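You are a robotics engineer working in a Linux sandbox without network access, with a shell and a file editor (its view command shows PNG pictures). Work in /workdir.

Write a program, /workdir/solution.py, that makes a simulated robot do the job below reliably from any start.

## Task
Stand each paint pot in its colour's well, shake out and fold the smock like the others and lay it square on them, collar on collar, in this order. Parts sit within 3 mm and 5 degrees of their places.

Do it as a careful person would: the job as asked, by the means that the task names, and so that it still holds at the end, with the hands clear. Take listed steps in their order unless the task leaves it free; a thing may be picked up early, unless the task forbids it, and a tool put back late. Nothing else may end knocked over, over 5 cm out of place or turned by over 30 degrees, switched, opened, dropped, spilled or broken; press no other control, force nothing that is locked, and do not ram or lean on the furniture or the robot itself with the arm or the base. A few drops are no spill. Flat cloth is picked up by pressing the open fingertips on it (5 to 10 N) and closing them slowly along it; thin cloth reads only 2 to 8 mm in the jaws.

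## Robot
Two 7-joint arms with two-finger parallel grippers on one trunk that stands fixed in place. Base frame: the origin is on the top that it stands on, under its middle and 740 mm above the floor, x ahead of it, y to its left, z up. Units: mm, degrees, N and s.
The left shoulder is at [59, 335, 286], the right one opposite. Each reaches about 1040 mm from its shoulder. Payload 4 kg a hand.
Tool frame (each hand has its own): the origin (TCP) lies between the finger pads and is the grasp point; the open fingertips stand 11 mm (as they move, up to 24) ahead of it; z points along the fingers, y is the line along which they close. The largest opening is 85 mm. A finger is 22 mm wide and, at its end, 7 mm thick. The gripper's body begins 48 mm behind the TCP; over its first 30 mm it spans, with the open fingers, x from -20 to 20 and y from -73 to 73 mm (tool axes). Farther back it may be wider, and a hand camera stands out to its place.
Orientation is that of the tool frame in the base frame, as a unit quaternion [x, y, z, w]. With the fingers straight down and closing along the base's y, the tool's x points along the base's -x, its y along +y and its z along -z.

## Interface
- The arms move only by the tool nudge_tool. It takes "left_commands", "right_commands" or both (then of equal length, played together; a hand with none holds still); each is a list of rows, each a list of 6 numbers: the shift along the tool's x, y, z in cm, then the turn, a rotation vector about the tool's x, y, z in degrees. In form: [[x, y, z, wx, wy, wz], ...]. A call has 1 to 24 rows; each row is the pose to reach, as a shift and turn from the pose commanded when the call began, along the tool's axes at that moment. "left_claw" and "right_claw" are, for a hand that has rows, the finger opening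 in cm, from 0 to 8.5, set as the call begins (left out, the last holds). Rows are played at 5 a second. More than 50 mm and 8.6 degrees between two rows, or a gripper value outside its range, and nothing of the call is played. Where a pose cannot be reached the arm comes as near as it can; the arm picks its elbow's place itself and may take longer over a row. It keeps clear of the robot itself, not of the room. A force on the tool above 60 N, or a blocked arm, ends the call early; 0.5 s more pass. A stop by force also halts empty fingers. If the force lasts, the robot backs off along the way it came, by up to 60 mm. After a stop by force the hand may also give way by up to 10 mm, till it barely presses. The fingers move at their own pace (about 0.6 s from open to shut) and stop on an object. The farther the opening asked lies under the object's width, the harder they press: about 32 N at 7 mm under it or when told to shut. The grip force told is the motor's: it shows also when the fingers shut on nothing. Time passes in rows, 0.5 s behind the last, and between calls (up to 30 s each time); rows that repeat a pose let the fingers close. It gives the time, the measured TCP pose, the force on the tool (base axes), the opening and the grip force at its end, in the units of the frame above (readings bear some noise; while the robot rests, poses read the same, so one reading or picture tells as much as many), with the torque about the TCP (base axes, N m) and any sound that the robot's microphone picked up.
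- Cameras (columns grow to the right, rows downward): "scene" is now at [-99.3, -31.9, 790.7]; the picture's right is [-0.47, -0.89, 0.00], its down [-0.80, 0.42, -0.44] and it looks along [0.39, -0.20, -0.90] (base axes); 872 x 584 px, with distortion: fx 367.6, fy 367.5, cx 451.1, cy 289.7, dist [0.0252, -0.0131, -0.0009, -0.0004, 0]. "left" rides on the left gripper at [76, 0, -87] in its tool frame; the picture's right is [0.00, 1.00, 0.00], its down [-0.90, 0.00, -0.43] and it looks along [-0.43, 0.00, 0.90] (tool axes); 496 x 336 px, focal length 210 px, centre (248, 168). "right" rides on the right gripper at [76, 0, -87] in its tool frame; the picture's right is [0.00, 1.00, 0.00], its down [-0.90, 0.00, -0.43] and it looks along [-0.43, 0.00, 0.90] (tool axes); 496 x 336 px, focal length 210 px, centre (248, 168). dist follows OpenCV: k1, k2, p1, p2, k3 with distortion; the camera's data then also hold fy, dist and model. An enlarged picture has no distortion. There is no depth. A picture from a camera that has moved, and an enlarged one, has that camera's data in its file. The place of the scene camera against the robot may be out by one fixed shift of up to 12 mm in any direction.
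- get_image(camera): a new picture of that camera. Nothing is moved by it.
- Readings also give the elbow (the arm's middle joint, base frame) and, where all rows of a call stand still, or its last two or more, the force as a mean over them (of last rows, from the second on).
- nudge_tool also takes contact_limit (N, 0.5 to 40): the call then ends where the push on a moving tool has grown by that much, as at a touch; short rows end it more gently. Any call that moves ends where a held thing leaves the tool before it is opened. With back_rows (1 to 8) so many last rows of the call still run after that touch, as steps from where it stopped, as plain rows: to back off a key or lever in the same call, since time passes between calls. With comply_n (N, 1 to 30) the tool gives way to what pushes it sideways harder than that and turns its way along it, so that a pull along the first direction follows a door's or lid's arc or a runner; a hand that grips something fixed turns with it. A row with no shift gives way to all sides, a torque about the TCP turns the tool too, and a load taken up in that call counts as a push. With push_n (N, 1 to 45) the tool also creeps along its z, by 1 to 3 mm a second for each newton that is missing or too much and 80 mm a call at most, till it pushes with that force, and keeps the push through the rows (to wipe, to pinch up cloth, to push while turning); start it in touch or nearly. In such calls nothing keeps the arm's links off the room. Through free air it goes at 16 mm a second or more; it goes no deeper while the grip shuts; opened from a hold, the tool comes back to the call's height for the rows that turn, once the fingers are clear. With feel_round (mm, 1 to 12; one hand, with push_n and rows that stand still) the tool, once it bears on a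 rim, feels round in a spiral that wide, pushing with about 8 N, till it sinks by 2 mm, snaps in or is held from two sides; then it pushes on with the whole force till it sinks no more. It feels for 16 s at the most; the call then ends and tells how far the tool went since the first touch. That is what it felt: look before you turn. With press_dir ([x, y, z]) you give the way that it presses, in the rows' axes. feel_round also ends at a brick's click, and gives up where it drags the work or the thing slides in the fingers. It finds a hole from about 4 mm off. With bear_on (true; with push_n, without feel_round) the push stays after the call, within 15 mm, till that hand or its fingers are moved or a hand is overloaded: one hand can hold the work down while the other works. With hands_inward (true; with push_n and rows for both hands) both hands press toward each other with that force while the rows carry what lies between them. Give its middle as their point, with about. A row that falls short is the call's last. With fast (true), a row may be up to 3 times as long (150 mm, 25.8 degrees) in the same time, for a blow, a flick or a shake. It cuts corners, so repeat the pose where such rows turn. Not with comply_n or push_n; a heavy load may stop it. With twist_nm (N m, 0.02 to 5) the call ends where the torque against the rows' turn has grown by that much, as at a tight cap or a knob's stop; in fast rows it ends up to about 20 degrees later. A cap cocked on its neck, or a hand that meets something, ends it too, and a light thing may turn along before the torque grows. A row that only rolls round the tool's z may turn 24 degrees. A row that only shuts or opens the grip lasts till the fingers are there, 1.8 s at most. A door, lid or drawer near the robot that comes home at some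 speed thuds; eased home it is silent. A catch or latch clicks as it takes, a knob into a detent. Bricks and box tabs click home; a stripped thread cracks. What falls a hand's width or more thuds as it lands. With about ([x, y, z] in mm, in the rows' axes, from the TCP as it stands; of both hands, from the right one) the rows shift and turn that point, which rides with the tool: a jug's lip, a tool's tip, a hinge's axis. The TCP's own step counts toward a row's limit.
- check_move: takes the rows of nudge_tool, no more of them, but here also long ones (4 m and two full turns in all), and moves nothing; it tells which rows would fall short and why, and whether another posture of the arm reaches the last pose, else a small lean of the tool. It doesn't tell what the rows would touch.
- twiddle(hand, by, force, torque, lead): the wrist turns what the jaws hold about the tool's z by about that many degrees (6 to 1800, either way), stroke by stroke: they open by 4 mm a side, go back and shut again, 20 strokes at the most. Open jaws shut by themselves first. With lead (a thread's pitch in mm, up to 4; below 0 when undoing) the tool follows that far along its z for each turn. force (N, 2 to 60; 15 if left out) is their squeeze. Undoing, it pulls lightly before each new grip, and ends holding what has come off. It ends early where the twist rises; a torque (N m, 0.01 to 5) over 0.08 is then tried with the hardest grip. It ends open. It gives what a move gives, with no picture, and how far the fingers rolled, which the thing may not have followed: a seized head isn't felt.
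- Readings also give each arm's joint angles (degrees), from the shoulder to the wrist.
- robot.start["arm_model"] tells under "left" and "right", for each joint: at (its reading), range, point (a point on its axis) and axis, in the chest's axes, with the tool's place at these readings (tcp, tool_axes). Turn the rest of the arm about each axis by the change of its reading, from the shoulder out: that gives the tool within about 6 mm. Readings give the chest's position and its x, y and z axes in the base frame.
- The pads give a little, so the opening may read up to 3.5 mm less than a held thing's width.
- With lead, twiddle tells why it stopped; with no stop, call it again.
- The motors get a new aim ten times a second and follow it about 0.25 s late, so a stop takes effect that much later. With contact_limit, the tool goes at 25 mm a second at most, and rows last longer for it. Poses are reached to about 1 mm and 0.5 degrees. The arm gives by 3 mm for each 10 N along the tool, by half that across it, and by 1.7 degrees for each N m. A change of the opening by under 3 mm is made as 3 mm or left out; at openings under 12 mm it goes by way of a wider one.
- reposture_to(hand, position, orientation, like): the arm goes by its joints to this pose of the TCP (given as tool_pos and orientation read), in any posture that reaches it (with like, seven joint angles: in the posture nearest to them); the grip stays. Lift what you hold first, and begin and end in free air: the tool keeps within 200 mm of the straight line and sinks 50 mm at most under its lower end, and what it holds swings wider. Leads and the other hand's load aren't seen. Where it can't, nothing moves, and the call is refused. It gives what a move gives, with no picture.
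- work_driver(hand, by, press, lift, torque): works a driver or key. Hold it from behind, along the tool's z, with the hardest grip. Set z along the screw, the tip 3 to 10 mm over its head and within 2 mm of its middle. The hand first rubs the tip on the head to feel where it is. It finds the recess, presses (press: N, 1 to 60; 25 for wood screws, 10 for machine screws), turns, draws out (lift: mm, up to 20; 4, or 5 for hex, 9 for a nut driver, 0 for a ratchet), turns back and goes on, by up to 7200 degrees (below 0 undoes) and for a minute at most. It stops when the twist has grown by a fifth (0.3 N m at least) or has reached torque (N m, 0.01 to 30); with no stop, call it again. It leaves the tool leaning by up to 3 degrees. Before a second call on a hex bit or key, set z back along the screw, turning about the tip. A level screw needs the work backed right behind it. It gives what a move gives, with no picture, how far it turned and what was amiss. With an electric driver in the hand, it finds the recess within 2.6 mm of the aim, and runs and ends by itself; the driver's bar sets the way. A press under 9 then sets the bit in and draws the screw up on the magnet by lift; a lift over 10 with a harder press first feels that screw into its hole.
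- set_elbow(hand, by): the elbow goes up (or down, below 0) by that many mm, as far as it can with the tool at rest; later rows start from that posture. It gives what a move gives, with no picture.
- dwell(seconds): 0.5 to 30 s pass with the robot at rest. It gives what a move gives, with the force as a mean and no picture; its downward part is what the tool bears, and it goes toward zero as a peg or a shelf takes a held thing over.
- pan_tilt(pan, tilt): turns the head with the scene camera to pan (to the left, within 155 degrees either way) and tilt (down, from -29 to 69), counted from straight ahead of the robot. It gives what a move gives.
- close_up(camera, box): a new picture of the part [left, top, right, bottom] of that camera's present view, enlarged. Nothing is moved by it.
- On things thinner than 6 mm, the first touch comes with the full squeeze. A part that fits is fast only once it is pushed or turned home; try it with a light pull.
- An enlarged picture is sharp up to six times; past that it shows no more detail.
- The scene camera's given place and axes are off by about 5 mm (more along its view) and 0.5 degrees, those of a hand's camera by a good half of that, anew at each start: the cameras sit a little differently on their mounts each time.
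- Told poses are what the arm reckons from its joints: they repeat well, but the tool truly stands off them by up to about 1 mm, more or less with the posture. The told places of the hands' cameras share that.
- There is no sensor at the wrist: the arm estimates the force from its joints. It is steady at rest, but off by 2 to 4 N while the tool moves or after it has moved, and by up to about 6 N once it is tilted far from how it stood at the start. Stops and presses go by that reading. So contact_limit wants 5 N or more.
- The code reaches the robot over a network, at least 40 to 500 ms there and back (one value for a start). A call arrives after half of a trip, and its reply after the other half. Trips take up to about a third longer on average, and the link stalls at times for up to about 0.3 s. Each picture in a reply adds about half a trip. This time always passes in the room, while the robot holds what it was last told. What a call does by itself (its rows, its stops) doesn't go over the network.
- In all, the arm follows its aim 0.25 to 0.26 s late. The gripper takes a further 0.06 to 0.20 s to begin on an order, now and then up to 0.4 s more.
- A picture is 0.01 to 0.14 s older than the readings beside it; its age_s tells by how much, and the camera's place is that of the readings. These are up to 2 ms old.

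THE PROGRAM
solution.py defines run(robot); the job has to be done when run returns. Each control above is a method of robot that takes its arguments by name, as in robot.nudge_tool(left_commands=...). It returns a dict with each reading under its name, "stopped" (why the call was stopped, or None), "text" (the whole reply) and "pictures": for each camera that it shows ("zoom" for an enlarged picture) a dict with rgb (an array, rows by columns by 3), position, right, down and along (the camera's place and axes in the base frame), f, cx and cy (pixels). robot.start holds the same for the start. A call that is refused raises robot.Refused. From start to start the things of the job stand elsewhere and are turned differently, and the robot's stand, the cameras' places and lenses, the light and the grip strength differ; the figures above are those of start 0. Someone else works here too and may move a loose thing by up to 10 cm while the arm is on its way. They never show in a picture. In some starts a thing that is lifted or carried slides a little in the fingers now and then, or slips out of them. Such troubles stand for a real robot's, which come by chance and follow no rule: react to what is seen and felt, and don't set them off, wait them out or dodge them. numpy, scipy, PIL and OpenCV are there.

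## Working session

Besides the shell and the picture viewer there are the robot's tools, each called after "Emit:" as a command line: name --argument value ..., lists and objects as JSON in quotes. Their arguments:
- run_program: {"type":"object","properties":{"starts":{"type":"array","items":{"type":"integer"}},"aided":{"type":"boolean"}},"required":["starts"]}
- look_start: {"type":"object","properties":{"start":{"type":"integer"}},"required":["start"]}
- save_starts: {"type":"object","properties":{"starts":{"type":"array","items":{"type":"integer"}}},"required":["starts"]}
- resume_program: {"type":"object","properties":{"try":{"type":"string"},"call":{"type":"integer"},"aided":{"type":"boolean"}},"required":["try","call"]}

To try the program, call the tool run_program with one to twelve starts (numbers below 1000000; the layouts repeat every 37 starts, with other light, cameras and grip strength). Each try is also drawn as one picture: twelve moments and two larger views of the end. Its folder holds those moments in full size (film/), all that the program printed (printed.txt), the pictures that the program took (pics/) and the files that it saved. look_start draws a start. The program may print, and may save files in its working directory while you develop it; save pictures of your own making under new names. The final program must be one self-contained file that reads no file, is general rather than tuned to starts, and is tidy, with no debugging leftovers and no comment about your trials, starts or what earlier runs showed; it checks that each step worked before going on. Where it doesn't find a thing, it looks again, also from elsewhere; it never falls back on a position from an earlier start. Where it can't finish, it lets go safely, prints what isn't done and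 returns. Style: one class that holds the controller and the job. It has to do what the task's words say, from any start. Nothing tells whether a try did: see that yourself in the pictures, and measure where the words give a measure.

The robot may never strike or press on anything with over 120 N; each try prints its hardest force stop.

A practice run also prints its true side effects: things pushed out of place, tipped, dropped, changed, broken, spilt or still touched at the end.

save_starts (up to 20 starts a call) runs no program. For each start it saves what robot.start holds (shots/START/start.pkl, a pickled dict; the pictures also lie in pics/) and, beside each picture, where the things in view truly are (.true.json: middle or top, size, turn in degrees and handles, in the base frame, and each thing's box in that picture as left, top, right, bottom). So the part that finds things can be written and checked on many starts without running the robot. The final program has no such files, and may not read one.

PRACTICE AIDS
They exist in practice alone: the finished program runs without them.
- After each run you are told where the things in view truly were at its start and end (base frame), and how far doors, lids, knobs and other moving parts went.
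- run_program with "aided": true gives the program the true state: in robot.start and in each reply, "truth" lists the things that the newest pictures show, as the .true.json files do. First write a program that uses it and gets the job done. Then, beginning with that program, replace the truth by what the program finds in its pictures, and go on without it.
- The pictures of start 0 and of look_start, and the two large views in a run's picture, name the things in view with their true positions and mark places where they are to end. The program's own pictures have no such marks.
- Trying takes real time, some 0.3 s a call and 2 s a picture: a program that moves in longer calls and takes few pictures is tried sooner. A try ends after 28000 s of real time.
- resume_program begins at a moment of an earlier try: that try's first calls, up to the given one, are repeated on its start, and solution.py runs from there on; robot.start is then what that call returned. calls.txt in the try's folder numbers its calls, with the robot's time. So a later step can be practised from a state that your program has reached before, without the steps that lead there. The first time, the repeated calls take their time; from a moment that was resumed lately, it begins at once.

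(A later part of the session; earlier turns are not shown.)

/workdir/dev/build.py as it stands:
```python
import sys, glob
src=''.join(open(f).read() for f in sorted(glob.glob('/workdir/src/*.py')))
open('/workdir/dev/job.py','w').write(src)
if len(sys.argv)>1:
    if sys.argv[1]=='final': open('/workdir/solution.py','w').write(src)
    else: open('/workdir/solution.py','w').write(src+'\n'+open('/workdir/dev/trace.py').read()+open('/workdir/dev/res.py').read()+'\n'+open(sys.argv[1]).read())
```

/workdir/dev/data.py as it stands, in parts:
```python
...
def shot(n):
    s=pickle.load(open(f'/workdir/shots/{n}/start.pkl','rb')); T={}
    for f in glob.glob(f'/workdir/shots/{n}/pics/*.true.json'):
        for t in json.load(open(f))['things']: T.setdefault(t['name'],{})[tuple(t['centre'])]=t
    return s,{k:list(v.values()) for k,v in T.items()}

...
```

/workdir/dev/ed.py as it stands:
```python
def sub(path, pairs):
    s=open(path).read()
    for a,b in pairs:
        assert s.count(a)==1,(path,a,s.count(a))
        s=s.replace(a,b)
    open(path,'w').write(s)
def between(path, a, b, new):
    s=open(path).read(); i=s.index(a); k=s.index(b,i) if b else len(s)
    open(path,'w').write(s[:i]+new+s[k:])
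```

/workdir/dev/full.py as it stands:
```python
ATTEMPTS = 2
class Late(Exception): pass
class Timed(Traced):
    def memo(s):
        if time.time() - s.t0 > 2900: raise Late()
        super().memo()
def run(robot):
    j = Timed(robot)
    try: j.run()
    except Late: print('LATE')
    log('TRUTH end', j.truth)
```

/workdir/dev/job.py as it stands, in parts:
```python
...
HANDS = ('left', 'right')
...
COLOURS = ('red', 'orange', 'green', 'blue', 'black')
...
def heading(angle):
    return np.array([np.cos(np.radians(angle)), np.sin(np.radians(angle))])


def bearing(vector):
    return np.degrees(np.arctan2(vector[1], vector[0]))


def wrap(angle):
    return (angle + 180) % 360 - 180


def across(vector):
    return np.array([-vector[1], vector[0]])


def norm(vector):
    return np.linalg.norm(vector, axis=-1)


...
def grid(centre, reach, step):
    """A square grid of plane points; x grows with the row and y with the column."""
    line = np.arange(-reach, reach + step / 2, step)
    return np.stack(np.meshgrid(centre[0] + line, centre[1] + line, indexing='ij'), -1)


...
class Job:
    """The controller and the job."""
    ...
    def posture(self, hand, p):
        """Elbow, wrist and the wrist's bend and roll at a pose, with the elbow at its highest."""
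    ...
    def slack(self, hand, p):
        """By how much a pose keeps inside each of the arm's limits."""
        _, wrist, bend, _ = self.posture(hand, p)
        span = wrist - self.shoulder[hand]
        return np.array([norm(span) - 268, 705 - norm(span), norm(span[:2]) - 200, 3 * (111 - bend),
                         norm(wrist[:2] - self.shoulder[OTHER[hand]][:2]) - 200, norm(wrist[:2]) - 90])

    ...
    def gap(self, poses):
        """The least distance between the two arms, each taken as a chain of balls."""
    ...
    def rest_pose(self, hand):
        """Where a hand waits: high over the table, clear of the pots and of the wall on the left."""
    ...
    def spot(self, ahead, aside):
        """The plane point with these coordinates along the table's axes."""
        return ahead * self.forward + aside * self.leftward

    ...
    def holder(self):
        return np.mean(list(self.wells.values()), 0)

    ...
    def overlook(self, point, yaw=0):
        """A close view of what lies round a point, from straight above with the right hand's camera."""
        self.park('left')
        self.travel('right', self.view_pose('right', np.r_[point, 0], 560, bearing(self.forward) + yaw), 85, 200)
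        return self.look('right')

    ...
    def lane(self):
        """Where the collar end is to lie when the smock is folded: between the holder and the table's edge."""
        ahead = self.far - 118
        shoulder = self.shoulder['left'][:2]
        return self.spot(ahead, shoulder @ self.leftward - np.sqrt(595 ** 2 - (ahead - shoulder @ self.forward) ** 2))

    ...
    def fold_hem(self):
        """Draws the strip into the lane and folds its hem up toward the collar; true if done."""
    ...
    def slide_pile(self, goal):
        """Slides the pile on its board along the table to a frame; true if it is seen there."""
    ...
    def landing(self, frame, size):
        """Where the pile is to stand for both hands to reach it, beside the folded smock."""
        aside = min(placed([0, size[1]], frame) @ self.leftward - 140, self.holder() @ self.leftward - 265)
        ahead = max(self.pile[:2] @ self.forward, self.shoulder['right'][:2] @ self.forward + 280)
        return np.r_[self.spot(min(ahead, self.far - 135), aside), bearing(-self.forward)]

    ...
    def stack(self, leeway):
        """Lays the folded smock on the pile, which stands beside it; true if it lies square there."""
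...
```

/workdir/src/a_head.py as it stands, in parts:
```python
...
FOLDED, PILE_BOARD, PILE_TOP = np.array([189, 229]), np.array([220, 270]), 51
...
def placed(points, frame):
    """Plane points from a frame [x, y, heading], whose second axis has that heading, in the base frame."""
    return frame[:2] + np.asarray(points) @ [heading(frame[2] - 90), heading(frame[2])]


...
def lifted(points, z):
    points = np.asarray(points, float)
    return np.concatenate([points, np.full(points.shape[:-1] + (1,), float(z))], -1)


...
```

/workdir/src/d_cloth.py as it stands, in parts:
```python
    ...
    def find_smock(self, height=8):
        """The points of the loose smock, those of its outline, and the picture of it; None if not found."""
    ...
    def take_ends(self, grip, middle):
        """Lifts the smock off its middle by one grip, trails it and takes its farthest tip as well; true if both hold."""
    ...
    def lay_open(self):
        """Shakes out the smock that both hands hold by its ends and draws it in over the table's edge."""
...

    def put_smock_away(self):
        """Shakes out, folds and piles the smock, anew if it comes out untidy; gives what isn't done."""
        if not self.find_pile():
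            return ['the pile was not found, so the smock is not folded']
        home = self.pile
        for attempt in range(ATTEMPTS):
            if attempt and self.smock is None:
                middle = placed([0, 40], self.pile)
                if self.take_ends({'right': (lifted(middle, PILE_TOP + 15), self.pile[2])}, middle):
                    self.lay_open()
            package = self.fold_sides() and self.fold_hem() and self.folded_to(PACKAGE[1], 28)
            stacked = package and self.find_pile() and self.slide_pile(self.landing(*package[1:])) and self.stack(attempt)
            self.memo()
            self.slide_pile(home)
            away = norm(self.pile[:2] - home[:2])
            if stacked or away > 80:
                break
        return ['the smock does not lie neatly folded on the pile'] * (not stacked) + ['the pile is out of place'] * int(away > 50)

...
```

```bash
cd /workdir; python - <<'E'
import sys; sys.path.insert(0,'dev')
from ed import *
sub('src/d_cloth.py',[('''            if attempt and self.smock is None:
                middle = placed([0, 40], self.pile)
                if self.take_ends({'right': (lifted(middle, PILE_TOP + 15), self.pile[2])}, middle):
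                    self.lay_open()
            package''','''            if attempt:
                self.take_off_pile()
            package'''),
('''    def put_smock_away(self):''','''    def take_off_pile(self):
        """Takes the smock back from the pile, unless most of it is seen beside it."""
        for _ in range(3):
            found = self.find_smock()
            if found and len(found[0]) * 9 > 15000:
                return
            middle = placed([0, 40], self.pile)
            if self.take_ends({'right': (lifted(middle, PILE_TOP + 15), self.pile[2])}, middle):
                self.lay_open()
                return

    def put_smock_away(self):'''),
])
E
python dev/build.py dev/full.py; ls shots | tr '\n' ' '; cat dev/data.py | head -40
```

```text
0 1 10 11 12 13 14 15 16 17 18 19 2 20 21 22 23 24 25 26 27 28 29 3 30 31 32 33 34 35 36 4 5 6 7 8 9 import json,glob,pickle,numpy as np
def shot(n):
    s=pickle.load(open(f'/workdir/shots/{n}/start.pkl','rb')); T={}
    for f in glob.glob(f'/workdir/shots/{n}/pics/*.true.json'):
        for t in json.load(open(f))['things']: T.setdefault(t['name'],{})[tuple(t['centre'])]=t
    return s,{k:list(v.values()) for k,v in T.items()}

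import cv2
def pic(path):
    p=json.load(open(path+'.json')); p={k:(np.array(v) if isinstance(v,list) else v) for k,v in p.items()}
    p['rgb']=cv2.imread(path+'.png')[...,::-1].copy(); return p
```

```bash
cd /workdir/dev; cat > t_mock.py <<'E'
"""plays the last stage on a robot that just follows, and reports gaps, rolls and leans"""
import sys,pickle,glob
sys.path.insert(0,'/workdir/dev')
from job import *
from data import shot
np.set_printoptions(precision=0,suppress=True,linewidth=220)
class Mock(Job):
    def __init__(s,n):
        st,T=shot(n)
        class R: start=st
        Job.__init__(s,R)
        pb=T['pots board'][0]; a=pb['yaw']-90; s.forward=heading(a); s.leftward=across(s.forward); PB=np.array(pb['centre'][:2])
        s.far=PB@s.forward+209; s.left=PB@s.leftward+530
        s.wells={c:PB+s.spot(u,v) for c,(u,v) in zip(COLOURS,[(-112,-58),(-52,58),(-112,58),(-112,0),(-52,-58)])}; s.seated=set(COLOURS)
        top=[t for t in T.get('folded smock',[]) if t['centre'][2]>30]
        s.pile=np.r_[top[0]['centre'][:2],wrap(top[0]['yaw']+90)] if top else None
        s.P={h:s.rest_pose(h) for h in HANDS}; s.state={h+'_wrist_force':[0,0,7] for h in HANDS}; s.V=V
    def where(s,h): return s.P[h].copy()
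    def width(s,h): return 3
    def grip(s,*a,**k): pass
    def raise_elbow(s,h): pass
    def look(s,c): return None
    def find_pile(s): s.overlook(s.pile[:2],-90); print('    pile',s.pile); return True
    def lies_square(s,l): s.overlook(s.pile[:2],-90); return True
    def folded_to(s,length,height):
        a=bearing(s.forward)
        frame=np.r_[s.lane()+211*s.leftward,a-90] if length<300 else np.r_[s.spot(s.far-118,s.holder()@s.leftward-130),a-90]
        cells=placed((grid((0,0),1,1/40).reshape(-1,2)+[0,1])*[90,length/2],frame); s.overlook(cells.mean(0))
        return cells,frame,np.array([180,length])
    def note(s,*a):
        if s.V: print('   ',*a)
    def play(s,paths,claws=None,**o):
        g=[];R={h:[] for h in paths};S={h:[] for h in paths}
        for i in range(len(next(iter(paths.values())))):
            for h in paths: s.P[h]=paths[h][i]; R[h].append(s.posture(h,s.P[h])[3]); S[h].append(s.slack(h,s.P[h]).min())
            g.append(s.gap(s.P))
        bad=min(g)<35 or any(min(S[h])<-8 or max(map(abs,R[h]))>165 for h in paths)
        if s.V or bad: print('  !' if bad else '   ','n',len(g),'gap',round(min(g)),*[f'{h[0]} {s.P[h]} roll {min(R[h]):.0f}..{max(R[h]):.0f} slack {min(S[h]):.0f}' for h in paths])
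V=len(sys.argv)>2
for st in (range(37) if sys.argv[1]=='all' else sys.argv[1].split(',')):
    j=Mock(st)
    if j.pile is None: continue
    print('start',st,'holder',j.holder(),'pile',j.pile)
    j.check_wells=None
    ok=j.fold_hem(); home=j.pile
    pack=j.folded_to(211,28); j.find_pile(); ok=[ok,j.slide_pile(j.landing(*pack[1:])), j.stack(0), j.slide_pile(home)]
    if not all(ok) or norm(j.pile[:2]-home[:2])>10: print('   FAIL',ok,j.pile-home)
E
time python t_mock.py all 2>&1 | awk '/^start/{printf "\n%s",$0;next} /^    pile/{$1="";printf " >%s",$0;next}{printf "\n%s",$0}' | cut -c1-230
```

```text
start 1 holder [282.  15.] pile [ 384. -702. -175.] > [ 384. -702. -175.] > [ 384. -250. -180.] > [ 384. -702. -175.]
start 2 holder [282.  15.] pile [ 408. -708. -176.] > [ 408. -708. -176.] > [ 408. -250. -180.] > [ 408. -708. -176.]
start 3 holder [282.  15.] pile [ 404. -736. -173.] > [ 404. -736. -173.] > [ 404. -250. -180.] > [ 404. -736. -173.]
start 4 holder [232. -35.] pile [ 329. -824. -179.] > [ 329. -824. -179.] > [ 340. -300. -180.] > [ 329. -824. -179.]
start 5 holder [282.  15.] pile [ 406. -733. -165.] > [ 406. -733. -165.] > [ 406. -250. -180.] > [ 406. -733. -165.]
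start 6 holder [189.  68.] pile [ 751. -326. -147.] > [ 751. -326. -147.] > [ 691. -234. -147.] > [ 613. -145. -135.] > [ 751. -326. -147.]
start 7 holder [282. 165.] pile [ 398. -591. -164.] > [ 398. -591. -164.] > [ 396. -250. -180.] > [ 398. -591. -164.]
start 8 holder [182. -85.] pile [ 309. -815. -166.] > [ 309. -815. -166.] > [ 336. -350. -180.] > [ 309. -815. -166.]
start 11 holder [182.  15.] pile [ 297. -730. -180.]
  ! n 13 gap 31 l [433. 231.  35.  -0.  -8.  -0.] roll 13..43 slack 65 r [289. 231.  35.  -0.   8.   0.] roll -72..-51 slack 6
  ! n 29 gap 34 l [ 433. -147.   26.   -1.  -15.    4.] roll 14..49 slack 4 r [ 289. -147.   26.    0.   -4.   54.] roll -73..20 slack -14 > [ 297. -730. -180.] > [ 340. -323. -180.] > [ 297. -730. -180.]
start 12 holder [282. 115.] pile [ 394. -645. -175.] > [ 394. -645. -175.] > [ 394. -249. -180.] > [ 394. -645. -175.]
start 13 holder [182.  65.] pile [ 306. -709. -175.]
  ! n 12 gap 31 l [433. 231.  35.  -0.  -8.  -0.] roll 13..40 slack 97 r [289. 231.  35.  -0.   8.   0.] roll -72..-56 slack 6
  ! n 29 gap 34 l [ 433. -147.   26.   -1.  -15.    4.] roll 14..49 slack 4 r [ 289. -147.   26.    0.   -4.   54.] roll -73..20 slack -14 > [ 306. -709. -175.] > [ 340. -323. -180.] > [ 306. -709. -175.]
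start 14 holder [282.  15.] pile [ 387. -671.  177.] > [ 387. -671. 177.] > [ 387. -250. -180.] > [ 387. -671. 177.]
start 15 holder [232. -35.] pile [ 372. -779. -177.] > [ 372. -779. -177.] > [ 372. -300. -180.] > [ 372. -779. -177.]
start 16 holder [282. 115.] pile [ 393. -628.  170.] > [ 393. -628. 170.] > [ 393. -249. -180.] > [ 393. -628. 170.]
start 17 holder [282.  15.] pile [ 379. -759.  179.] > [ 379. -759. 179.] > [ 379. -250. -180.] > [ 379. -759. 179.]
start 18 holder [282. -85.] pile [ 394. -787. -177.] > [ 394. -787. -177.] > [ 394. -350. -180.] > [ 394. -787. -177.]
start 19 holder [282.  15.] pile [ 401. -730. -163.] > [ 401. -730. -163.] > [ 401. -250. -180.] > [ 401. -730. -163.]
start 20 holder [182. 165.] pile [ 299. -530.  178.]
  ! n 9 gap 31 l [433. 231.  35.  -0.  -8.  -0.] roll 13..32 slack 148 r [289. 231.  35.  -0.   8.   0.] roll -72..-64 slack 6
  ! n 29 gap 34 l [ 433. -147.   26.   -1.  -15.    4.] roll 14..49 slack 4 r [ 289. -147.   26.    0.   -4.   54.] roll -73..20 slack -14 > [ 299. -530. 178.] > [ 320. -320. -180.] > [ 299. -530. 178.]
start 21 holder [282.  15.] pile [ 394. -740.  176.] > [ 394. -740. 176.] > [ 394. -250. -180.] > [ 394. -740. 176.]
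start 22 holder [182. -85.] pile [ 300. -748.  174.] > [ 300. -748. 174.] > [ 340. -350. -180.] > [ 300. -748. 174.]
start 24 holder [189.  68.] pile [ 816. -389. -138.] > [ 816. -389. -138.] > [ 742. -307. -138.] > [ 669. -226. -138.] > [ 601. -159. -135.] > [ 816. -389. -138.]
start 25 holder [282.  15.] pile [ 382. -746. -176.] > [ 382. -746. -176.] > [ 382. -250. -180.] > [ 382. -746. -176.]
start 26 holder [282.  15.] pile [ 406. -770.  178.] > [ 406. -770. 178.] > [ 406. -250. -180.] > [ 406. -770. 178.]
start 27 holder [282.  15.] pile [ 391. -665. -176.] > [ 391. -665. -176.] > [ 391. -250. -180.] > [ 391. -665. -176.]
start 29 holder [282. 115.] pile [ 405. -655. -176.] > [ 405. -655. -176.] > [ 405. -250. -180.] > [ 405. -655. -176.]
start 30 holder [182. 115.] pile [ 308. -632.  173.]
  ! n 10 gap 31 l [433. 231.  35.   0.  -8.  -0.] roll 13..36 slack 126 r [289. 231.  35.   0.   8.   0.] roll -72..-60 slack 6
  ! n 29 gap 34 l [ 433. -147.   26.   -1.  -15.    4.] roll 14..49 slack 4 r [ 289. -147.   26.    0.   -4.   54.] roll -73..20 slack -14 > [ 308. -632. 173.] > [ 340. -323. -180.] > [ 308. -632. 173.]
start 31 holder [282. -85.] pile [ 401. -807. -179.] > [ 401. -807. -179.] > [ 401. -350. -180.] > [ 401. -807. -179.]
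start 34 holder [282. -85.] pile [ 400. -798.  166.] > [ 400. -798. 166.] > [ 400. -350. -180.] > [ 400. -798. 166.]
start 35 holder [182.  65.] pile [ 282. -634. -180.]
  ! n 12 gap 31 l [433. 231.  35.  -0.  -8.  -0.] roll 13..40 slack 97 r [289. 231.  35.  -0.   8.   0.] roll -72..-56 slack 6
  ! n 29 gap 34 l [ 433. -147.   26.   -1.  -15.    4.] roll 14..49 slack 4 r [ 289. -147.   26.    0.   -4.   54.] roll -73..20 slack -14 > [ 282. -634. -180.] > [ 321. -320. -180.] > [ 282. -634. -180.]
start 36 holder [232. -35.] pile [ 355. -761.  175.] > [ 355. -761. 175.] > [ 355. -300. -180.] > [ 355. -761. 175.]
real	1m1.173s
user	0m59.996s
sys	0m0.221s
```

```bash
cd /workdir; ls; wc -l src/*.py solution.py; python dev/lint.py dev/job.py | tail -20
```

```text
dev
pics
runs
shots
solution.py
src
src_bak1
src_bak2
start0
   337 src/a_head.py
   287 src/b_core.py
   384 src/c_pots.py
   496 src/d_cloth.py
     9 src/z_note.py
  1604 solution.py
  3117 total
unused globals {'Job'}
missing attrs set()
unused methods {'run', '__init__'}
long lines [399, 400, 838, 1169, 1339, 1437, 1485]
```

```bash
cd /workdir; cat src/a_head.py
```

```text
"""Stand the paint pots in their wells, then shake out, fold and stack the smock.

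Lengths are in mm and angles in degrees, in the robot's base frame. A hand pose is
[x, y, z, yaw, lean x, lean y]: the point of the shut fingertips, the heading of the
camera side with the fingers down, and the way the fingers then swing from the vertical.
"""
import itertools

import cv2
import numpy as np
from scipy.interpolate import CubicHermiteSpline
from scipy.optimize import least_squares
from scipy.spatial.transform import Rotation

HANDS = ('left', 'right')
OTHER = {'left': 'right', 'right': 'left'}

# The robot
UPPER_ARM, FOREARM, WRIST_TO_TIP, TCP_TO_TIP, PAD_TO_TIP = 421, 314, 334, 24, 12
CAMERA_FROM_TIP = np.array([76., 0., -111.])
HAND_BALLS = np.array([[0, 0, -20, 22], [0, 0, -60, 40], [0, 0, -110, 42], [72, 0, -111, 32], [45, 0, -160, 50]])
ARM_RADIUS, ARM_GAP = 48, 45
CLEAR_ROWS = 0.57   # share of a hand camera's rows that the fingers never cover

# The pots and their holder
COLOURS = ('red', 'orange', 'green', 'blue', 'black')
POT_RADIUS, POT_HEIGHT, LID_RADIUS, LID_HEIGHT = 17.5, 45, 18.7, 10.5
HOLE_RADIUS, RING_RADIUS, BOARD_TOP, WELL_FLOOR, HOLDER_TOP = 18.2, 24, 9, 17.5, 27
HOLDER = np.array([176, 120])
PAD_HEIGHT = 39     # where the pads grip a standing pot, over its foot
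CARRY_HEIGHT = 105

# The smocks. Points on one are given from the middle of its hem: to the side, then toward the collar.
HALF_OUTLINE = np.array([[0, 0], [160, 0], [158, 255], [190, 228], [245, 300], [140, 373], [52, 422], [0, 412]])
FOLDED, PILE_BOARD, PILE_TOP = np.array([189, 229]), np.array([220, 270]), 51
PACKAGE = np.array([180, 211])  # the size to fold to: it spreads to that of the others when it is laid on them
ATTEMPTS = 4
SLEEVE_GRIP = 195   # how far to the side a sleeve is pinched


def heading(angle):
    return np.array([np.cos(np.radians(angle)), np.sin(np.radians(angle))])


def bearing(vector):
    return np.degrees(np.arctan2(vector[1], vector[0]))


def wrap(angle):
    return (angle + 180) % 360 - 180


def across(vector):
    return np.array([-vector[1], vector[0]])


def norm(vector):
    return np.linalg.norm(vector, axis=-1)


def placed(points, frame):
    """Plane points from a frame [x, y, heading], whose second axis has that heading, in the base frame."""
    return frame[:2] + np.asarray(points) @ [heading(frame[2] - 90), heading(frame[2])]


def local(points, frame):
    return (points - frame[:2]) @ np.array([heading(frame[2] - 90), heading(frame[2])]).T


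def pose(point, z, yaw, lean=(0, 0)):
    return np.array([point[0], point[1], z, yaw, lean[0], lean[1]], float)


def swing(lean):
    return Rotation.from_rotvec([lean[1], -lean[0], 0], degrees=True).as_matrix()


def axes(p):
    """The tool's axes at a pose, as the columns of a matrix."""
    c, s = heading(p[3])
    return swing(p[4:]) @ np.array([[c, s, 0], [s, -c, 0], [0, 0, -1]])


def pose_of(tip, frame):
    """The pose with these tool axes and this fingertip point."""
    flat = norm(frame[:2, 2])
    lean = frame[:2, 2] / max(flat, 1e-9) * np.degrees(np.arctan2(flat, -frame[2, 2]))
    return pose(tip, tip[2], bearing(swing(lean).T @ frame[:, 0]), lean)


def lifted(points, z):
    points = np.asarray(points, float)
    return np.concatenate([points, np.full(points.shape[:-1] + (1,), float(z))], -1)


def project(picture, points):
    """Pixel places of points in space; far outside the picture for those it can't show."""
    rays = np.asarray(points, float) - picture['position']
    depth = np.maximum(rays @ picture['along'], 1e-3)
    x, y = rays @ picture['right'] / depth, rays @ picture['down'] / depth
    r2 = np.minimum(x * x + y * y, 3)
    k1, k2, p1, p2, k3 = picture.get('dist', np.zeros(5))
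    gain = 1 + k1 * r2 + k2 * r2 ** 2 + k3 * r2 ** 3
    x, y = np.clip(x, -5, 5), np.clip(y, -5, 5)
    x, y = x * gain + 2 * p1 * x * y + p2 * (r2 + 2 * x * x), y * gain + p1 * (r2 + 2 * y * y) + 2 * p2 * x * y
    return np.stack([picture['cx'] + picture['f'] * x, picture['cy'] + picture.get('fy', picture['f']) * y], -1)


def sample(picture, points):
    """Colours at a grid of points in space, with the table's colour as 1; NaN where unseen."""
    uv = project(picture, points).astype(np.float32)
    return cv2.remap(picture['tones'], uv[..., 0], uv[..., 1], cv2.INTER_LINEAR,
                     borderMode=cv2.BORDER_CONSTANT, borderValue=(np.nan,) * 3)


def grid(centre, reach, step):
    """A square grid of plane points; x grows with the row and y with the column."""
    line = np.arange(-reach, reach + step / 2, step)
    return np.stack(np.meshgrid(centre[0] + line, centre[1] + line, indexing='ij'), -1)


def coloured(tones, name):
    """Mask of the samples that have a material's colour."""
    r, g, b = np.moveaxis(tones, -1, 0)
    if name == 'red':
        return (g < 0.5 * r) & (b < 0.55 * r) & (b > 0.7 * g) & (r > 0.35)
    if name == 'orange':
        return (g < 0.64 * r) & (b < 0.34 * r) & (b < 0.68 * g) & (r > 0.45)
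    if name == 'green':
        return (r < 0.82 * g) & (b < 0.8 * g) & (g > 0.2)
    if name == 'blue':
        return (r < 0.72 * b) & (g < 0.76 * b) & (b > 0.35)
    if name == 'black':
        return (r < 0.58) & (g < 0.48) & (b < 0.52) & (np.ptp(tones, axis=-1) < 0.16)
    if name == 'beech':
        return (g > 0.53 * r) & (g < 0.72 * r) & (b >= 0.34 * r) & (b < 0.58 * r) & (r > 0.7)
    if name == 'wood':
        return (g > 0.53 * r) & (g < 0.88 * r) & (b >= 0.34 * r) & (b < 0.78 * r)
    return (abs(r - g) < 0.04 * g) & (abs(b - g) < 0.08 * g) & (g > 0.45)


def disc(radius):
    line = np.arange(-int(radius), int(radius) + 1)
    return (np.hypot(line[:, None], line) <= radius).astype(np.uint8)


def tidy(mask, close, opening):
    """Bridges gaps and drops specks of these radii (in cells)."""
    mask = cv2.morphologyEx(mask.astype(np.uint8), cv2.MORPH_CLOSE, disc(close))
    return cv2.morphologyEx(mask, cv2.MORPH_OPEN, disc(opening)) > 0


def yellow(tones):
    """Mask of the cloth in a grid of colours; against wood it has to be the stronger in colour."""
    r, g, b = np.moveaxis(tones, -1, 0)
    strength = 1 - 2 * b / (r + g + 1e-3)
    wood = cv2.dilate(tidy((strength > 0.16) & (strength < 0.45), 0, 3).astype(np.uint8), disc(3))
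    return (strength > 0.31 + 0.16 * wood) & (g > 0.64 * r) & (g < 0.98 * r) & (r > 0.2)


def blobs(mask):
    """The connected parts of a mask, with their holes filled, the largest first."""
    outlines = cv2.findContours(mask.astype(np.uint8), cv2.RETR_EXTERNAL, cv2.CHAIN_APPROX_NONE)[0]
    outlines = sorted(outlines, key=cv2.contourArea, reverse=True)[:8]
    return [cv2.drawContours(np.zeros(mask.shape, np.uint8), [o], 0, 1, -1) > 0 for o in outlines]


def rim(mask):
    return mask & (cv2.erode(mask.astype(np.uint8), disc(1)) == 0)


def climb(score, starts, steps, halvings=4):
    """The best of some rows of parameters, improved in ever smaller steps, and its score."""
    starts = np.asarray(starts, float)
    best = starts[score(starts).argmax()]
    moves = np.array(list(itertools.product((0, -1, 1), repeat=len(best)))) * steps
    for _ in range(60):
        scores = score(best + moves)
        best = best + moves[scores.argmax()]
        if scores.argmax() == 0:
            moves, halvings = moves / 2, halvings - 1
            if halvings < 0:
                break
    return best, scores.max()


def contrast(picture, points, normals, palest=np.inf):
    """How clearly the picture shows an edge along each row of points in space, where the inside isn't too pale."""
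    steps = [norm(np.log((sample(picture, points + gap * normals) + 0.05)
                         / (sample(picture, points - gap * normals) + 0.05))) for gap in (0.4, 1, 2.5)]
    inside = sample(picture, points - 1.5 * normals).min(-1) < palest
    return (inside * np.tanh(np.nan_to_num(steps) * 1.5)).mean((0, 2))


def fit_circle(picture, guess, reach, radii, free_height=False):
    """Middle and contrast of level circles about one point within reach of a guess."""
    normals = np.tile(lifted(heading(np.arange(0, 360, 7.5)).T, 0), (len(radii), 1))
    outline = np.repeat(radii, 48)[:, None] * normals
    return climb(lambda middles: contrast(picture, middles[:, None] + outline, normals),
                 lifted(grid(guess, reach, 1).reshape(-1, 2), guess[2]), [0.5, 0.5, 4 * free_height])


def fit_held_pot(picture, foot, frame):
    """Shift (along x and z of a frame) from its expected foot, and contrast, of a pot that is gripped along y."""
    lid, base = (lifted(heading(angles).T, 0) for angles in (np.r_[130:231:5], np.r_[-50:51:5]))
    outline = np.vstack([LID_RADIUS * lid + [0, 0, POT_HEIGHT - 0.5], POT_RADIUS * base + [0, 0, 0.5]]) @ frame.T
    normals = np.vstack([lid, base]) @ frame.T

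    def score(shifts):
        points = foot + (shifts @ frame[:, ::2].T)[:, None] + outline
        return contrast(picture, points, normals, 0.6) - abs(shifts) @ [1 / 100, 1 / 45]

    return climb(score, list(itertools.product(range(-9, 10), range(-14, 10))), [0.5, 0.5])


def fit_lying_pot(picture, guess):
    """Middle, heading of the lid and contrast of a lying pot that is seen from above."""
    along = np.linspace(-POT_HEIGHT / 2 + 2, POT_HEIGHT / 2 - 1.5, 16)
    radii = np.where(along > POT_HEIGHT / 2 - LID_HEIGHT, LID_RADIUS, POT_RADIUS)
    arc = heading(np.linspace(25, 155, 8)).T
    outline = np.vstack([np.c_[along, side * radii, 0 * along + 2, np.tile([0, side, 0], (16, 1))] for side in (-1, 1)]
                        + [np.c_[np.full(8, end * POT_HEIGHT / 2), radius * arc, np.tile([end, 0, 0], (8, 1))]
                           for end, radius in ((-1, POT_RADIUS - 1), (1, LID_RADIUS - 1))])

    def score(pots):
        turns = Rotation.from_euler('z', pots[:, 3:], degrees=True).as_matrix().transpose(0, 2, 1)
        return contrast(picture, pots[:, None, :3] + outline[:, :3] @ turns, outline[:, 3:] @ turns)

    starts = [[*point, LID_RADIUS, angle] for point in grid(guess, 6, 3).reshape(-1, 2) for angle in range(0, 180, 9)]
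    first = climb(score, starts, [1, 1, 3, 3])
    return max(first, climb(score, [first[0] + [0, 0, 0, 180]], [1, 1, 3, 3]), key=lambda fit: fit[1])


def smock_distance(points):
    """How far points in a smock's own frame lie outside (or, below 0, inside) its flat outline."""
    points = np.stack([abs(points[..., 0]), points[..., 1]], -1)[..., None, :]
    starts, edges = HALF_OUTLINE[:-1], np.diff(HALF_OUTLINE, axis=0)
    offsets = points - starts
    shares = np.clip((offsets * edges).sum(-1) / (edges ** 2).sum(-1), 0, 1)
    rising = offsets[..., 1] / np.where(edges[:, 1], edges[:, 1], 1e-9)
    crossings = ((rising >= 0) & (rising < 1) & (rising * edges[:, 0] > offsets[..., 0])).sum(-1)
    return norm(offsets - shares[..., None] * edges).min(-1) * (1 - 2 * (crossings % 2))


def mirrored(points, offset, angle):
    """Plane points mirrored in the line that lies this far along a heading, and their distance past it."""
    normal = np.moveaxis(heading(angle), 0, -1)
    past = (points * normal).sum(-1) - offset
    return points - 2 * past[..., None] * normal, past


def fit_smock(outline, creases):
    """Fits a smock with one fold to outline points; gives its frame, the fold (offset, heading) and the misfit."""
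    middle = outline.mean(0)
    outline = outline[::max(1, len(outline) // 110)] - middle
    distances = smock_distance(grid((0, 230), 600, 3)).astype(np.float32)

    def score(shapes):
        x, y, turn, offset, angle = shapes.T[..., None]
        images, past = mirrored(outline, offset, angle)
        c, s = heading(turn)
        layers = []
        for dx, dy in ((p[..., 0] - x, p[..., 1] - y) for p in (outline, images)):
            row, column = (((600 + d) / 3).astype(np.float32) for d in (dx * s - dy * c, dx * c + dy * s))
            layers.append(cv2.remap(distances, column, row, cv2.INTER_LINEAR, borderMode=cv2.BORDER_REPLICATE))
        return -np.minimum(abs(np.maximum(np.minimum(*layers), past)), 22).mean(-1)

    fits = []
    for offset, angle in creases:
        offset -= middle @ heading(angle)
        for sector in range(0, 360, 60):
            starts = [[*(heading(angle) * (offset - depth) + heading(angle + 90) * aside), turn, offset, angle]
                      for turn in range(sector, sector + 60, 6) for depth in range(0, 240, 15) for aside in range(-60, 61, 20)]
            fits.append(climb(score, starts, [6, 6, 3, 4, 2], 2))
    (x, y, turn, offset, angle), fit = max(fits, key=lambda fit: fit[1])
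    return np.r_[middle + [x, y] - 230 * heading(turn), turn], (offset + middle @ heading(angle), angle), -fit


def long_sides(cells):
    """The three longest straight sides of a patch's hull, each as offset and outward heading."""
    hull = cv2.approxPolyDP(cv2.convexHull(cells.astype(np.float32)), 10, True)[:, 0].astype(float)
    sides = sorted(zip(hull, np.roll(hull, -1, 0)), key=lambda side: -norm(side[1] - side[0]))[:3]
    angles = [bearing(b - a) + 90 * np.sign(across(b - a) @ (a - cells.mean(0))) for a, b in sides]
    return [(a @ heading(angle), angle) for (a, _), angle in zip(sides, angles)]


def outline_of(points, known, cloth):
    """The points round a patch, but for those where it goes on out of sight."""
    row, column = cv2.findContours(cloth.astype(np.uint8), cv2.RETR_EXTERNAL, cv2.CHAIN_APPROX_NONE)[0][0][:, 0, ::-1].T
    clear = cv2.erode(known.astype(np.uint8), disc(2))[row, column] > 0
    return points[row[clear], column[clear]]


def seams(picture, frame):
    """How much a folded smock shows of the dark lines of a neckband at the end that its frame points to."""
    tones = sample(picture, lifted(placed(grid((0, 0), 45, 1) * [1, 0.6] + [0, 68], frame), PILE_TOP))
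    light = cv2.blur(np.nan_to_num(tones[..., 0]), (1, 5))
    lines = cv2.morphologyEx(light, cv2.MORPH_BLACKHAT, np.ones((1, 13), np.uint8))
    plain = cv2.erode(yellow(tones).astype(np.uint8), disc(6))
    return (plain * lines).mean()


def body_tones(picture, frame, side):
    """Colours over the part of a spread smock's body that stays bare when its other side is folded in."""
    return sample(picture, lifted(placed((grid((0, 0), 1, 1 / 30) * [60, 95] + [70, 135]) * [side, 1], frame), 8))


def painted(tones):
    """Whether cloth shows the paint spots of a smock's front."""
    r, g, b = np.moveaxis(tones, -1, 0)
    return ((g < 0.62 * r) | (g > r) | (b > 0.62 * g)).sum() > 35


def wrinkles(tones):
    """How strongly creases shade the cloth, in percent."""
    light = np.log(np.nan_to_num(tones[..., 0], nan=1) + 0.02)
    return 100 * np.percentile(abs(cv2.GaussianBlur(light, (0, 0), 1.5) - cv2.GaussianBlur(light, (0, 0), 6)), 98)


def steered(first, last, side):
    """Frames that take a board, pushed square on a long edge, as near to a frame as gentle bends allow."""
    way = last[:2] - first[:2]
    normals = [side * heading(frame[2] + 90) for frame in (first, last)]
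    straight, length = bearing(sum(normals)), norm(way)
    end = first[:2] + length * heading(straight + np.clip(wrap(bearing(way) - straight), -length / 45, length / 45))
    curve = CubicHermiteSpline([0, 1], [first[:2], end], length * np.array(normals))
    return [np.r_[curve(share), wrap(bearing(side * curve(share, 1)) - 90)] for share in np.linspace(0, 1, int(length / 48) + 2)]


def boxed(cells, rough):
    """The frame (at the middle of its low end, about along a heading) and the width and length of an oblong patch."""
    angle = rough + (cv2.minAreaRect(cells.astype(np.float32))[2] - rough + 45) % 90 - 45
    flat = local(cells, np.r_[0, 0, angle])
    low, high = np.percentile(flat[:, 0], [2, 98])
    middle, width = (low + high) / 2, (high - low) / 0.96
    end = flat[abs(flat[:, 0] - middle) < 20, 1].min(initial=flat[:, 1].mean())
    return np.r_[placed([middle, end], np.r_[0, 0, angle]), angle], np.array([width, flat[:, 1].max() - end])
```

```bash
cd /workdir; cat src/b_core.py
```

```text
class Job:
    """The controller and the job."""

    def __init__(self, robot):
        self.robot = robot
        self.state = robot.start
        chest = np.array(self.state['chest position'])
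        models = self.state['arm_model']
        self.shoulder = {h: chest + [*models[h]['point'][0][:2], models[h]['point'][1][2]] for h in HANDS}
        self.handed = {h: np.sign(models[h]['axis'][0][2]) for h in HANDS}
        self.table_colour = {}
        self.mount_error = {}
        self.scene_shift = np.zeros(3)
        self.last_hand, self.lid_width = 'right', 2 * LID_RADIUS
        self.forward = self.leftward = self.far = self.left = None
        self.wells, self.pots, self.seated = {}, {}, set()
        self.pile = self.smock = None
        self.blocked = []

    # ---------------------------------------------------------------- arms

    def call(self, control, **arguments):
        reply = getattr(self.robot, control)(**arguments)
        if 'left_tool_pos' in reply:
            self.state = reply
        return reply

    def where(self, hand):
        frame = Rotation.from_quat(self.state[hand + '_orientation']).as_matrix()
        return pose_of(np.array(self.state[hand + '_tool_pos']) + TCP_TO_TIP * frame[:, 2], frame)

    def width(self, hand):
        return self.state[hand + '_grip_width']

    def posture(self, hand, p):
        """Elbow, wrist and the wrist's bend and roll at a pose, with the elbow at its highest."""
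        fingers = axes(p)[:, 2]
        wrist = p[:3] - WRIST_TO_TIP * fingers
        span = wrist - self.shoulder[hand]
        length = np.clip(norm(span), UPPER_ARM - FOREARM + 1, UPPER_ARM + FOREARM - 1)
        corner = np.arccos((UPPER_ARM ** 2 + length ** 2 - FOREARM ** 2) / (2 * UPPER_ARM * length))
        rise = np.arctan2(span[2], norm(span[:2])) + corner
        elbow = self.shoulder[hand] + UPPER_ARM * np.r_[np.cos(rise) * heading(bearing(span)), np.sin(rise)]
        bend = np.degrees(np.arccos(np.clip(fingers @ (wrist - elbow) / norm(wrist - elbow), -1, 1)))
        return elbow, wrist, bend, wrap(p[3] - bearing(span))

    def slack(self, hand, p):
        """By how much a pose keeps inside each of the arm's limits."""
        _, wrist, bend, _ = self.posture(hand, p)
        span = wrist - self.shoulder[hand]
        return np.array([norm(span) - 268, 705 - norm(span), norm(span[:2]) - 200, 3 * (111 - bend),
                         norm(wrist[:2] - self.shoulder[OTHER[hand]][:2]) - 200, norm(wrist[:2]) - 90])

    def in_reach(self, hand, p):
        return self.slack(hand, p).min() > 0

    def gap(self, poses):
        """The least distance between the two arms, each taken as a chain of balls."""
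        balls = []
        for hand, p in poses.items():
            joints = [self.shoulder[hand] * [1, 1, 0], self.shoulder[hand], *self.posture(hand, p)[:2], p[:3] - 150 * axes(p)[:, 2]]
            balls.append(np.vstack([np.linspace(joints[:-1], joints[1:], 9).reshape(-1, 3), p[:3] + HAND_BALLS[:, :3] @ axes(p).T]))
        radii = np.r_[np.full(36, ARM_RADIUS), HAND_BALLS[:, 3]]
        return (norm(balls[0][:, None] - balls[1]) - radii[:, None] - radii).min()

    def feasible(self, poses):
        """The poses, leaned by as little as brings them in reach and keeps the arms apart."""
        poses = {h: self.reachable(h, p) for h, p in poses.items()}
        if len(poses) == 1 or self.gap(poses) > ARM_GAP - 3:
            return poses

        def leaned(leans):
            return {h: pose_of(p[:3], swing(lean) @ axes(p)) for (h, p), lean in zip(poses.items(), leans.reshape(2, 2))}

        def strain(leans):
            slack = [self.slack(h, p) - 4 for h, p in leaned(leans).items()]
            return np.r_[leans / 5, np.minimum(np.r_[self.gap(leaned(leans)) - ARM_GAP, np.ravel(slack)], 0)]

        return leaned(least_squares(strain, np.zeros(4), x_scale=10, max_nfev=20).x)

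    def reachable(self, hand, p):
        """The pose, leaned toward or away from the shoulder by as little as brings it in reach."""
        outward = heading(bearing(p[:2] - self.shoulder[hand][:2]))
        frame = axes(p)
        for angle in sorted(range(-50, 86, 2), key=abs):
            leaned = pose_of(p[:3], swing(outward * angle) @ frame)
            if self.in_reach(hand, leaned):
                return leaned
        return p

    def between(self, hand, a, b, share):
        """A pose on the way from a to b; the wrist turns the way that stays inside its range."""
        roll = [self.posture(hand, p)[3] for p in (a, b)]
        swept = wrap((b[3] - roll[1]) - (a[3] - roll[0]))
        step = b - a
        step[3] = roll[1] - roll[0] + swept
        return a + share * step

    def rows(self, ways, step, turn):
        """Poses of equal number for the hands, through their waypoints, in steps that the arm takes."""
        path = [{h: self.where(h) for h in ways}]

        def steps(goals, slack):
            first, last = path[-1], self.feasible(goals)
            count = max(1, int(np.ceil(max(self.stride(first[h], last[h], step, turn) for h in ways) - slack)))
            return [{h: self.between(h, first[h], last[h], (i + 1) / count) for h in ways} for i in range(count)]

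        for waypoints in zip(*ways.values()):
            for marks in steps(dict(zip(ways, waypoints)), 0):
                path += steps(marks, 0.05)
        return {h: [row[h] for row in path[1:]] for h in ways}

    @staticmethod
    def stride(a, b, step, turn):
        first, second = axes(a), axes(b)
        shift = norm(b[:3] - a[:3] - TCP_TO_TIP * (second[:, 2] - first[:, 2]))
        angle = np.degrees(np.arccos(np.clip((np.trace(first.T @ second) - 1) / 2, -1, 1)))
        return max(shift / step, angle / turn)

    def play(self, paths, claws=None, **options):
        """Plays poses as rows; returns why the robot stopped, if it did."""
        for first in range(0, len(next(iter(paths.values()))), 24):
            arguments = dict(options)
            for hand, path in paths.items():
                here = self.where(hand)
                frame = axes(here)
                arguments[hand + '_commands'] = [
                    [*(frame.T @ (p[:3] - here[:3] - TCP_TO_TIP * (axes(p)[:, 2] - frame[:, 2])) / 10).tolist(),
                     *Rotation.from_matrix(frame.T @ axes(p)).as_rotvec(degrees=True).tolist()]
                    for p in path[first:first + 24]]
                if claws and hand in claws:
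                    arguments[hand + '_claw'] = claws[hand] / 10
            try:
                stopped = self.call('nudge_tool', **arguments)['stopped']
            except self.robot.Refused as refusal:
                stopped = str(refusal)
            if stopped:
                return stopped
        return None

    def move(self, ways, claws=None, step=44, turn=7.5, rest=0, **options):
        """Takes hands through waypoints; true if they arrive."""
        ways = {h: [w] if isinstance(w, np.ndarray) else w for h, w in ways.items()}
        paths = {h: path + path[-1:] * rest for h, path in self.rows(ways, step, turn).items()}
        if self.play(paths, claws, **options):
            return False
        return all(self.stride(self.where(h), path[-1], 12, 4) < 1 for h, path in paths.items())

    def grip(self, claws, rows=1, **options):
        arguments = {h + '_commands': [[0] * 6] * rows for h in claws}
        arguments.update({h + '_claw': width / 10 for h, width in claws.items() if width is not None})
        return self.call('nudge_tool', **arguments, **options)

    def raise_elbow(self, hand):
        """Brings back an elbow that has drifted to the side or behind the shoulder, or a wrist that has bent over."""
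        here, joints = self.where(hand), self.state[hand + '_joint angles']
        if (joints[5] < 0 or joints[1] < 3 and here[2] > 300) and self.state[hand + '_gripper_force'] < 5:
            if here[2] < 170:
                self.move({hand: pose(here, 180, here[3], here[4:])})
            self.unwind(hand)
        elif norm(self.posture(hand, here)[0] - self.state[hand + '_elbow']) > 90:
            try:
                self.call('set_elbow', hand=hand, by=250)
            except self.robot.Refused:
                pass

    def travel(self, hand, goal, claw=None, height=130):
        """Takes one hand to a pose, over the things on the table."""
        self.raise_elbow(hand)
        here = self.where(hand)
        way = [goal]
        if norm(goal[:2] - here[:2]) > 15 or abs(wrap(goal[3] - here[3])) > 15:
            way = [pose(p, height, p[3], p[4:]) for p in (here, goal) if p[2] < height - 5] + way
        return self.move({hand: way}, None if claw is None else {hand: claw})

    def rest_pose(self, hand):
        """Where a hand waits: high over the table, clear of the pots and of the wall on the left."""
        base = self.shoulder[hand][:2]
        middle = self.holder() @ self.leftward
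        side = min(middle + 380, self.left - 150) if hand == 'left' else middle - 420
        offset = np.clip(side - base @ self.leftward, *((-60, 300) if hand == 'left' else (-300, 0)))
        point = base + self.spot(np.sqrt(420 ** 2 - offset ** 2), offset)
        return pose(point, 330, bearing(point - base))

    def park(self, hand):
        goal = self.rest_pose(hand)
        if norm(self.where(hand)[:3] - goal[:3]) > 40 and not self.travel(hand, goal, 85):
            self.unwind(hand)

    def unwind(self, hand):
        """Goes by the joints to the rest pose, with the elbow up and the wrist in mid range."""
        goal = self.rest_pose(hand)
        elbow, _, bend, _ = self.posture(hand, goal)
        slope = np.degrees(np.arccos((elbow - self.shoulder[hand])[2] / UPPER_ARM))
        joints = [self.handed[hand] * goal[3], slope, 0, 180 - bend - slope, 0, bend, 0]
        try:
            self.call('reposture_to', hand=hand, position=(goal[:3] + [0, 0, TCP_TO_TIP]).tolist(),
                      orientation=Rotation.from_matrix(axes(goal)).as_quat().tolist(), like=list(map(float, joints)))
        except self.robot.Refused:
            self.move({hand: goal})

    # ---------------------------------------------------------------- cameras

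    def camera_pose(self, hand, point, height, yaw, pitch=0):
        """The pose that puts a hand's camera at this height over a point."""
        p = pose(point, height, yaw, heading(yaw) * pitch)
        for _ in range(3):
            p[:3] = np.r_[point, height] - axes(p) @ CAMERA_FROM_TIP
            p = self.reachable(hand, p)
        return p

    def view_pose(self, hand, point, height, yaw):
        """A pose whose camera, at this height, has a point in the middle of its free view, from as steeply as it can."""
        outward = heading(bearing(point[:2] - self.shoulder[hand][:2]))
        poses = []
        for angle in sorted(range(-30, 50, 2), key=abs):
            frame = swing(outward * angle) @ axes(pose(point, 0, yaw, heading(yaw) * 5))
            sight = frame @ [-0.16, 0, 1]
            poses.append(pose_of(point + sight / sight[2] * (height - point[2]) - frame @ CAMERA_FROM_TIP, frame))
        return next((p for p in poses if self.in_reach(hand, p)), poses[0])

    def corrected(self, picture, error):
        """A hand camera's picture with the error of its mount (shift, turn; camera axes) taken out."""
        frame = np.array([picture[k] for k in ('right', 'down', 'along')]).T
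        right, down, along = (frame @ Rotation.from_rotvec(error[3:], degrees=True).as_matrix()).T
        return dict(picture, position=picture['position'] + frame @ error[:3], right=right, down=down, along=along)

    def prepared(self, camera, picture, whole):
        """Adds a picture's colours as shares of the table's, which takes out the light and the cast."""
        rgb = cv2.GaussianBlur(picture['rgb'].astype(np.float32), (0, 0), 0.7)
        if whole:
            points = grid((200, -100), 900, 15)
            bare = norm(points - [150, -100]) < 450 if self.far is None else self.on_table(points, 20)
            seen = sample(dict(picture, tones=rgb), lifted(points, 0))[bare]
            r, g, b = seen.T
            seen = seen[(r < 1.14 * g) & (r > 0.75 * g) & (b > 0.68 * g) & (b < 1.1 * g) & (g > 70)]
            if len(seen) > 60 or camera not in self.table_colour:
                self.table_colour[camera] = np.median(seen if len(seen) else rgb.reshape(-1, 3), 0)
        picture = dict(picture, tones=rgb / self.table_colour[camera])
        if camera == 'scene':
            return dict(picture, position=picture['position'] + self.scene_shift)
        return self.corrected(picture, self.mount_error[camera]) if camera in self.mount_error else picture

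    def look(self, camera):
        picture = self.prepared(camera, self.call('get_image', camera=camera)['pictures'][camera], True)
        if camera != 'scene':
            picture['tones'][int(CLEAR_ROWS * len(picture['tones'])):] = np.nan
        return picture

    def enlarge(self, camera, picture, point, reach):
        """A close-up of what lies within reach of a point that the picture shows."""
        corners = project(picture, lifted(grid(point, reach, 2 * reach), point[2])).reshape(-1, 2)
        size = picture['tones'].shape[1::-1]
        low = np.clip(corners.min(0), 0, np.subtract(size, 24))
        box = [*low, *np.clip(corners.max(0), low + 24, size)]
        reply = self.call('close_up', camera=camera, box=[int(x) for x in box])
        return self.prepared(camera, reply['pictures']['zoom'], False)

    # ---------------------------------------------------------------- the table

    def on_table(self, points, margin=0):
        """Which plane points lie between the robot and the table's far edge."""
        ahead = points @ self.forward
        return (ahead > self.far - 760) & (ahead < self.far - margin)

    def spot(self, ahead, aside):
        """The plane point with these coordinates along the table's axes."""
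        return ahead * self.forward + aside * self.leftward

    def find_table(self, picture):
        """Finds the table's far edge and its axes; true if a long straight edge shows."""
        points = grid((200, -150), 1100, 4)
        tones = sample(picture, lifted(points, 0))
        top = np.any(blobs(tidy(coloured(tones, 'table'), 2, 4))[:2], 0)
        inside = cv2.erode(np.isfinite(tones[..., 0]).astype(np.uint8), disc(4)) > 0
        border = points[rim(top) & inside]
        best = 0
        for angle in np.arange(-60, 60, 0.25):
            counts, steps = np.histogram(border @ heading(angle), np.arange(250, 1000, 3))
            counts = np.convolve(counts, [1, 2, 1], 'same')
            if counts.max() > best:
                best, self.forward, self.far = counts.max(), heading(angle), steps[counts.argmax()] + 3.5
        self.leftward = across(self.forward)
        bare = tidy(coloured(tones, 'table'), 1, 6) & self.on_table(points, 30)
        self.left = np.percentile(points[bare] @ self.leftward, 99.5) if bare.any() else 0
        return best > 100
```

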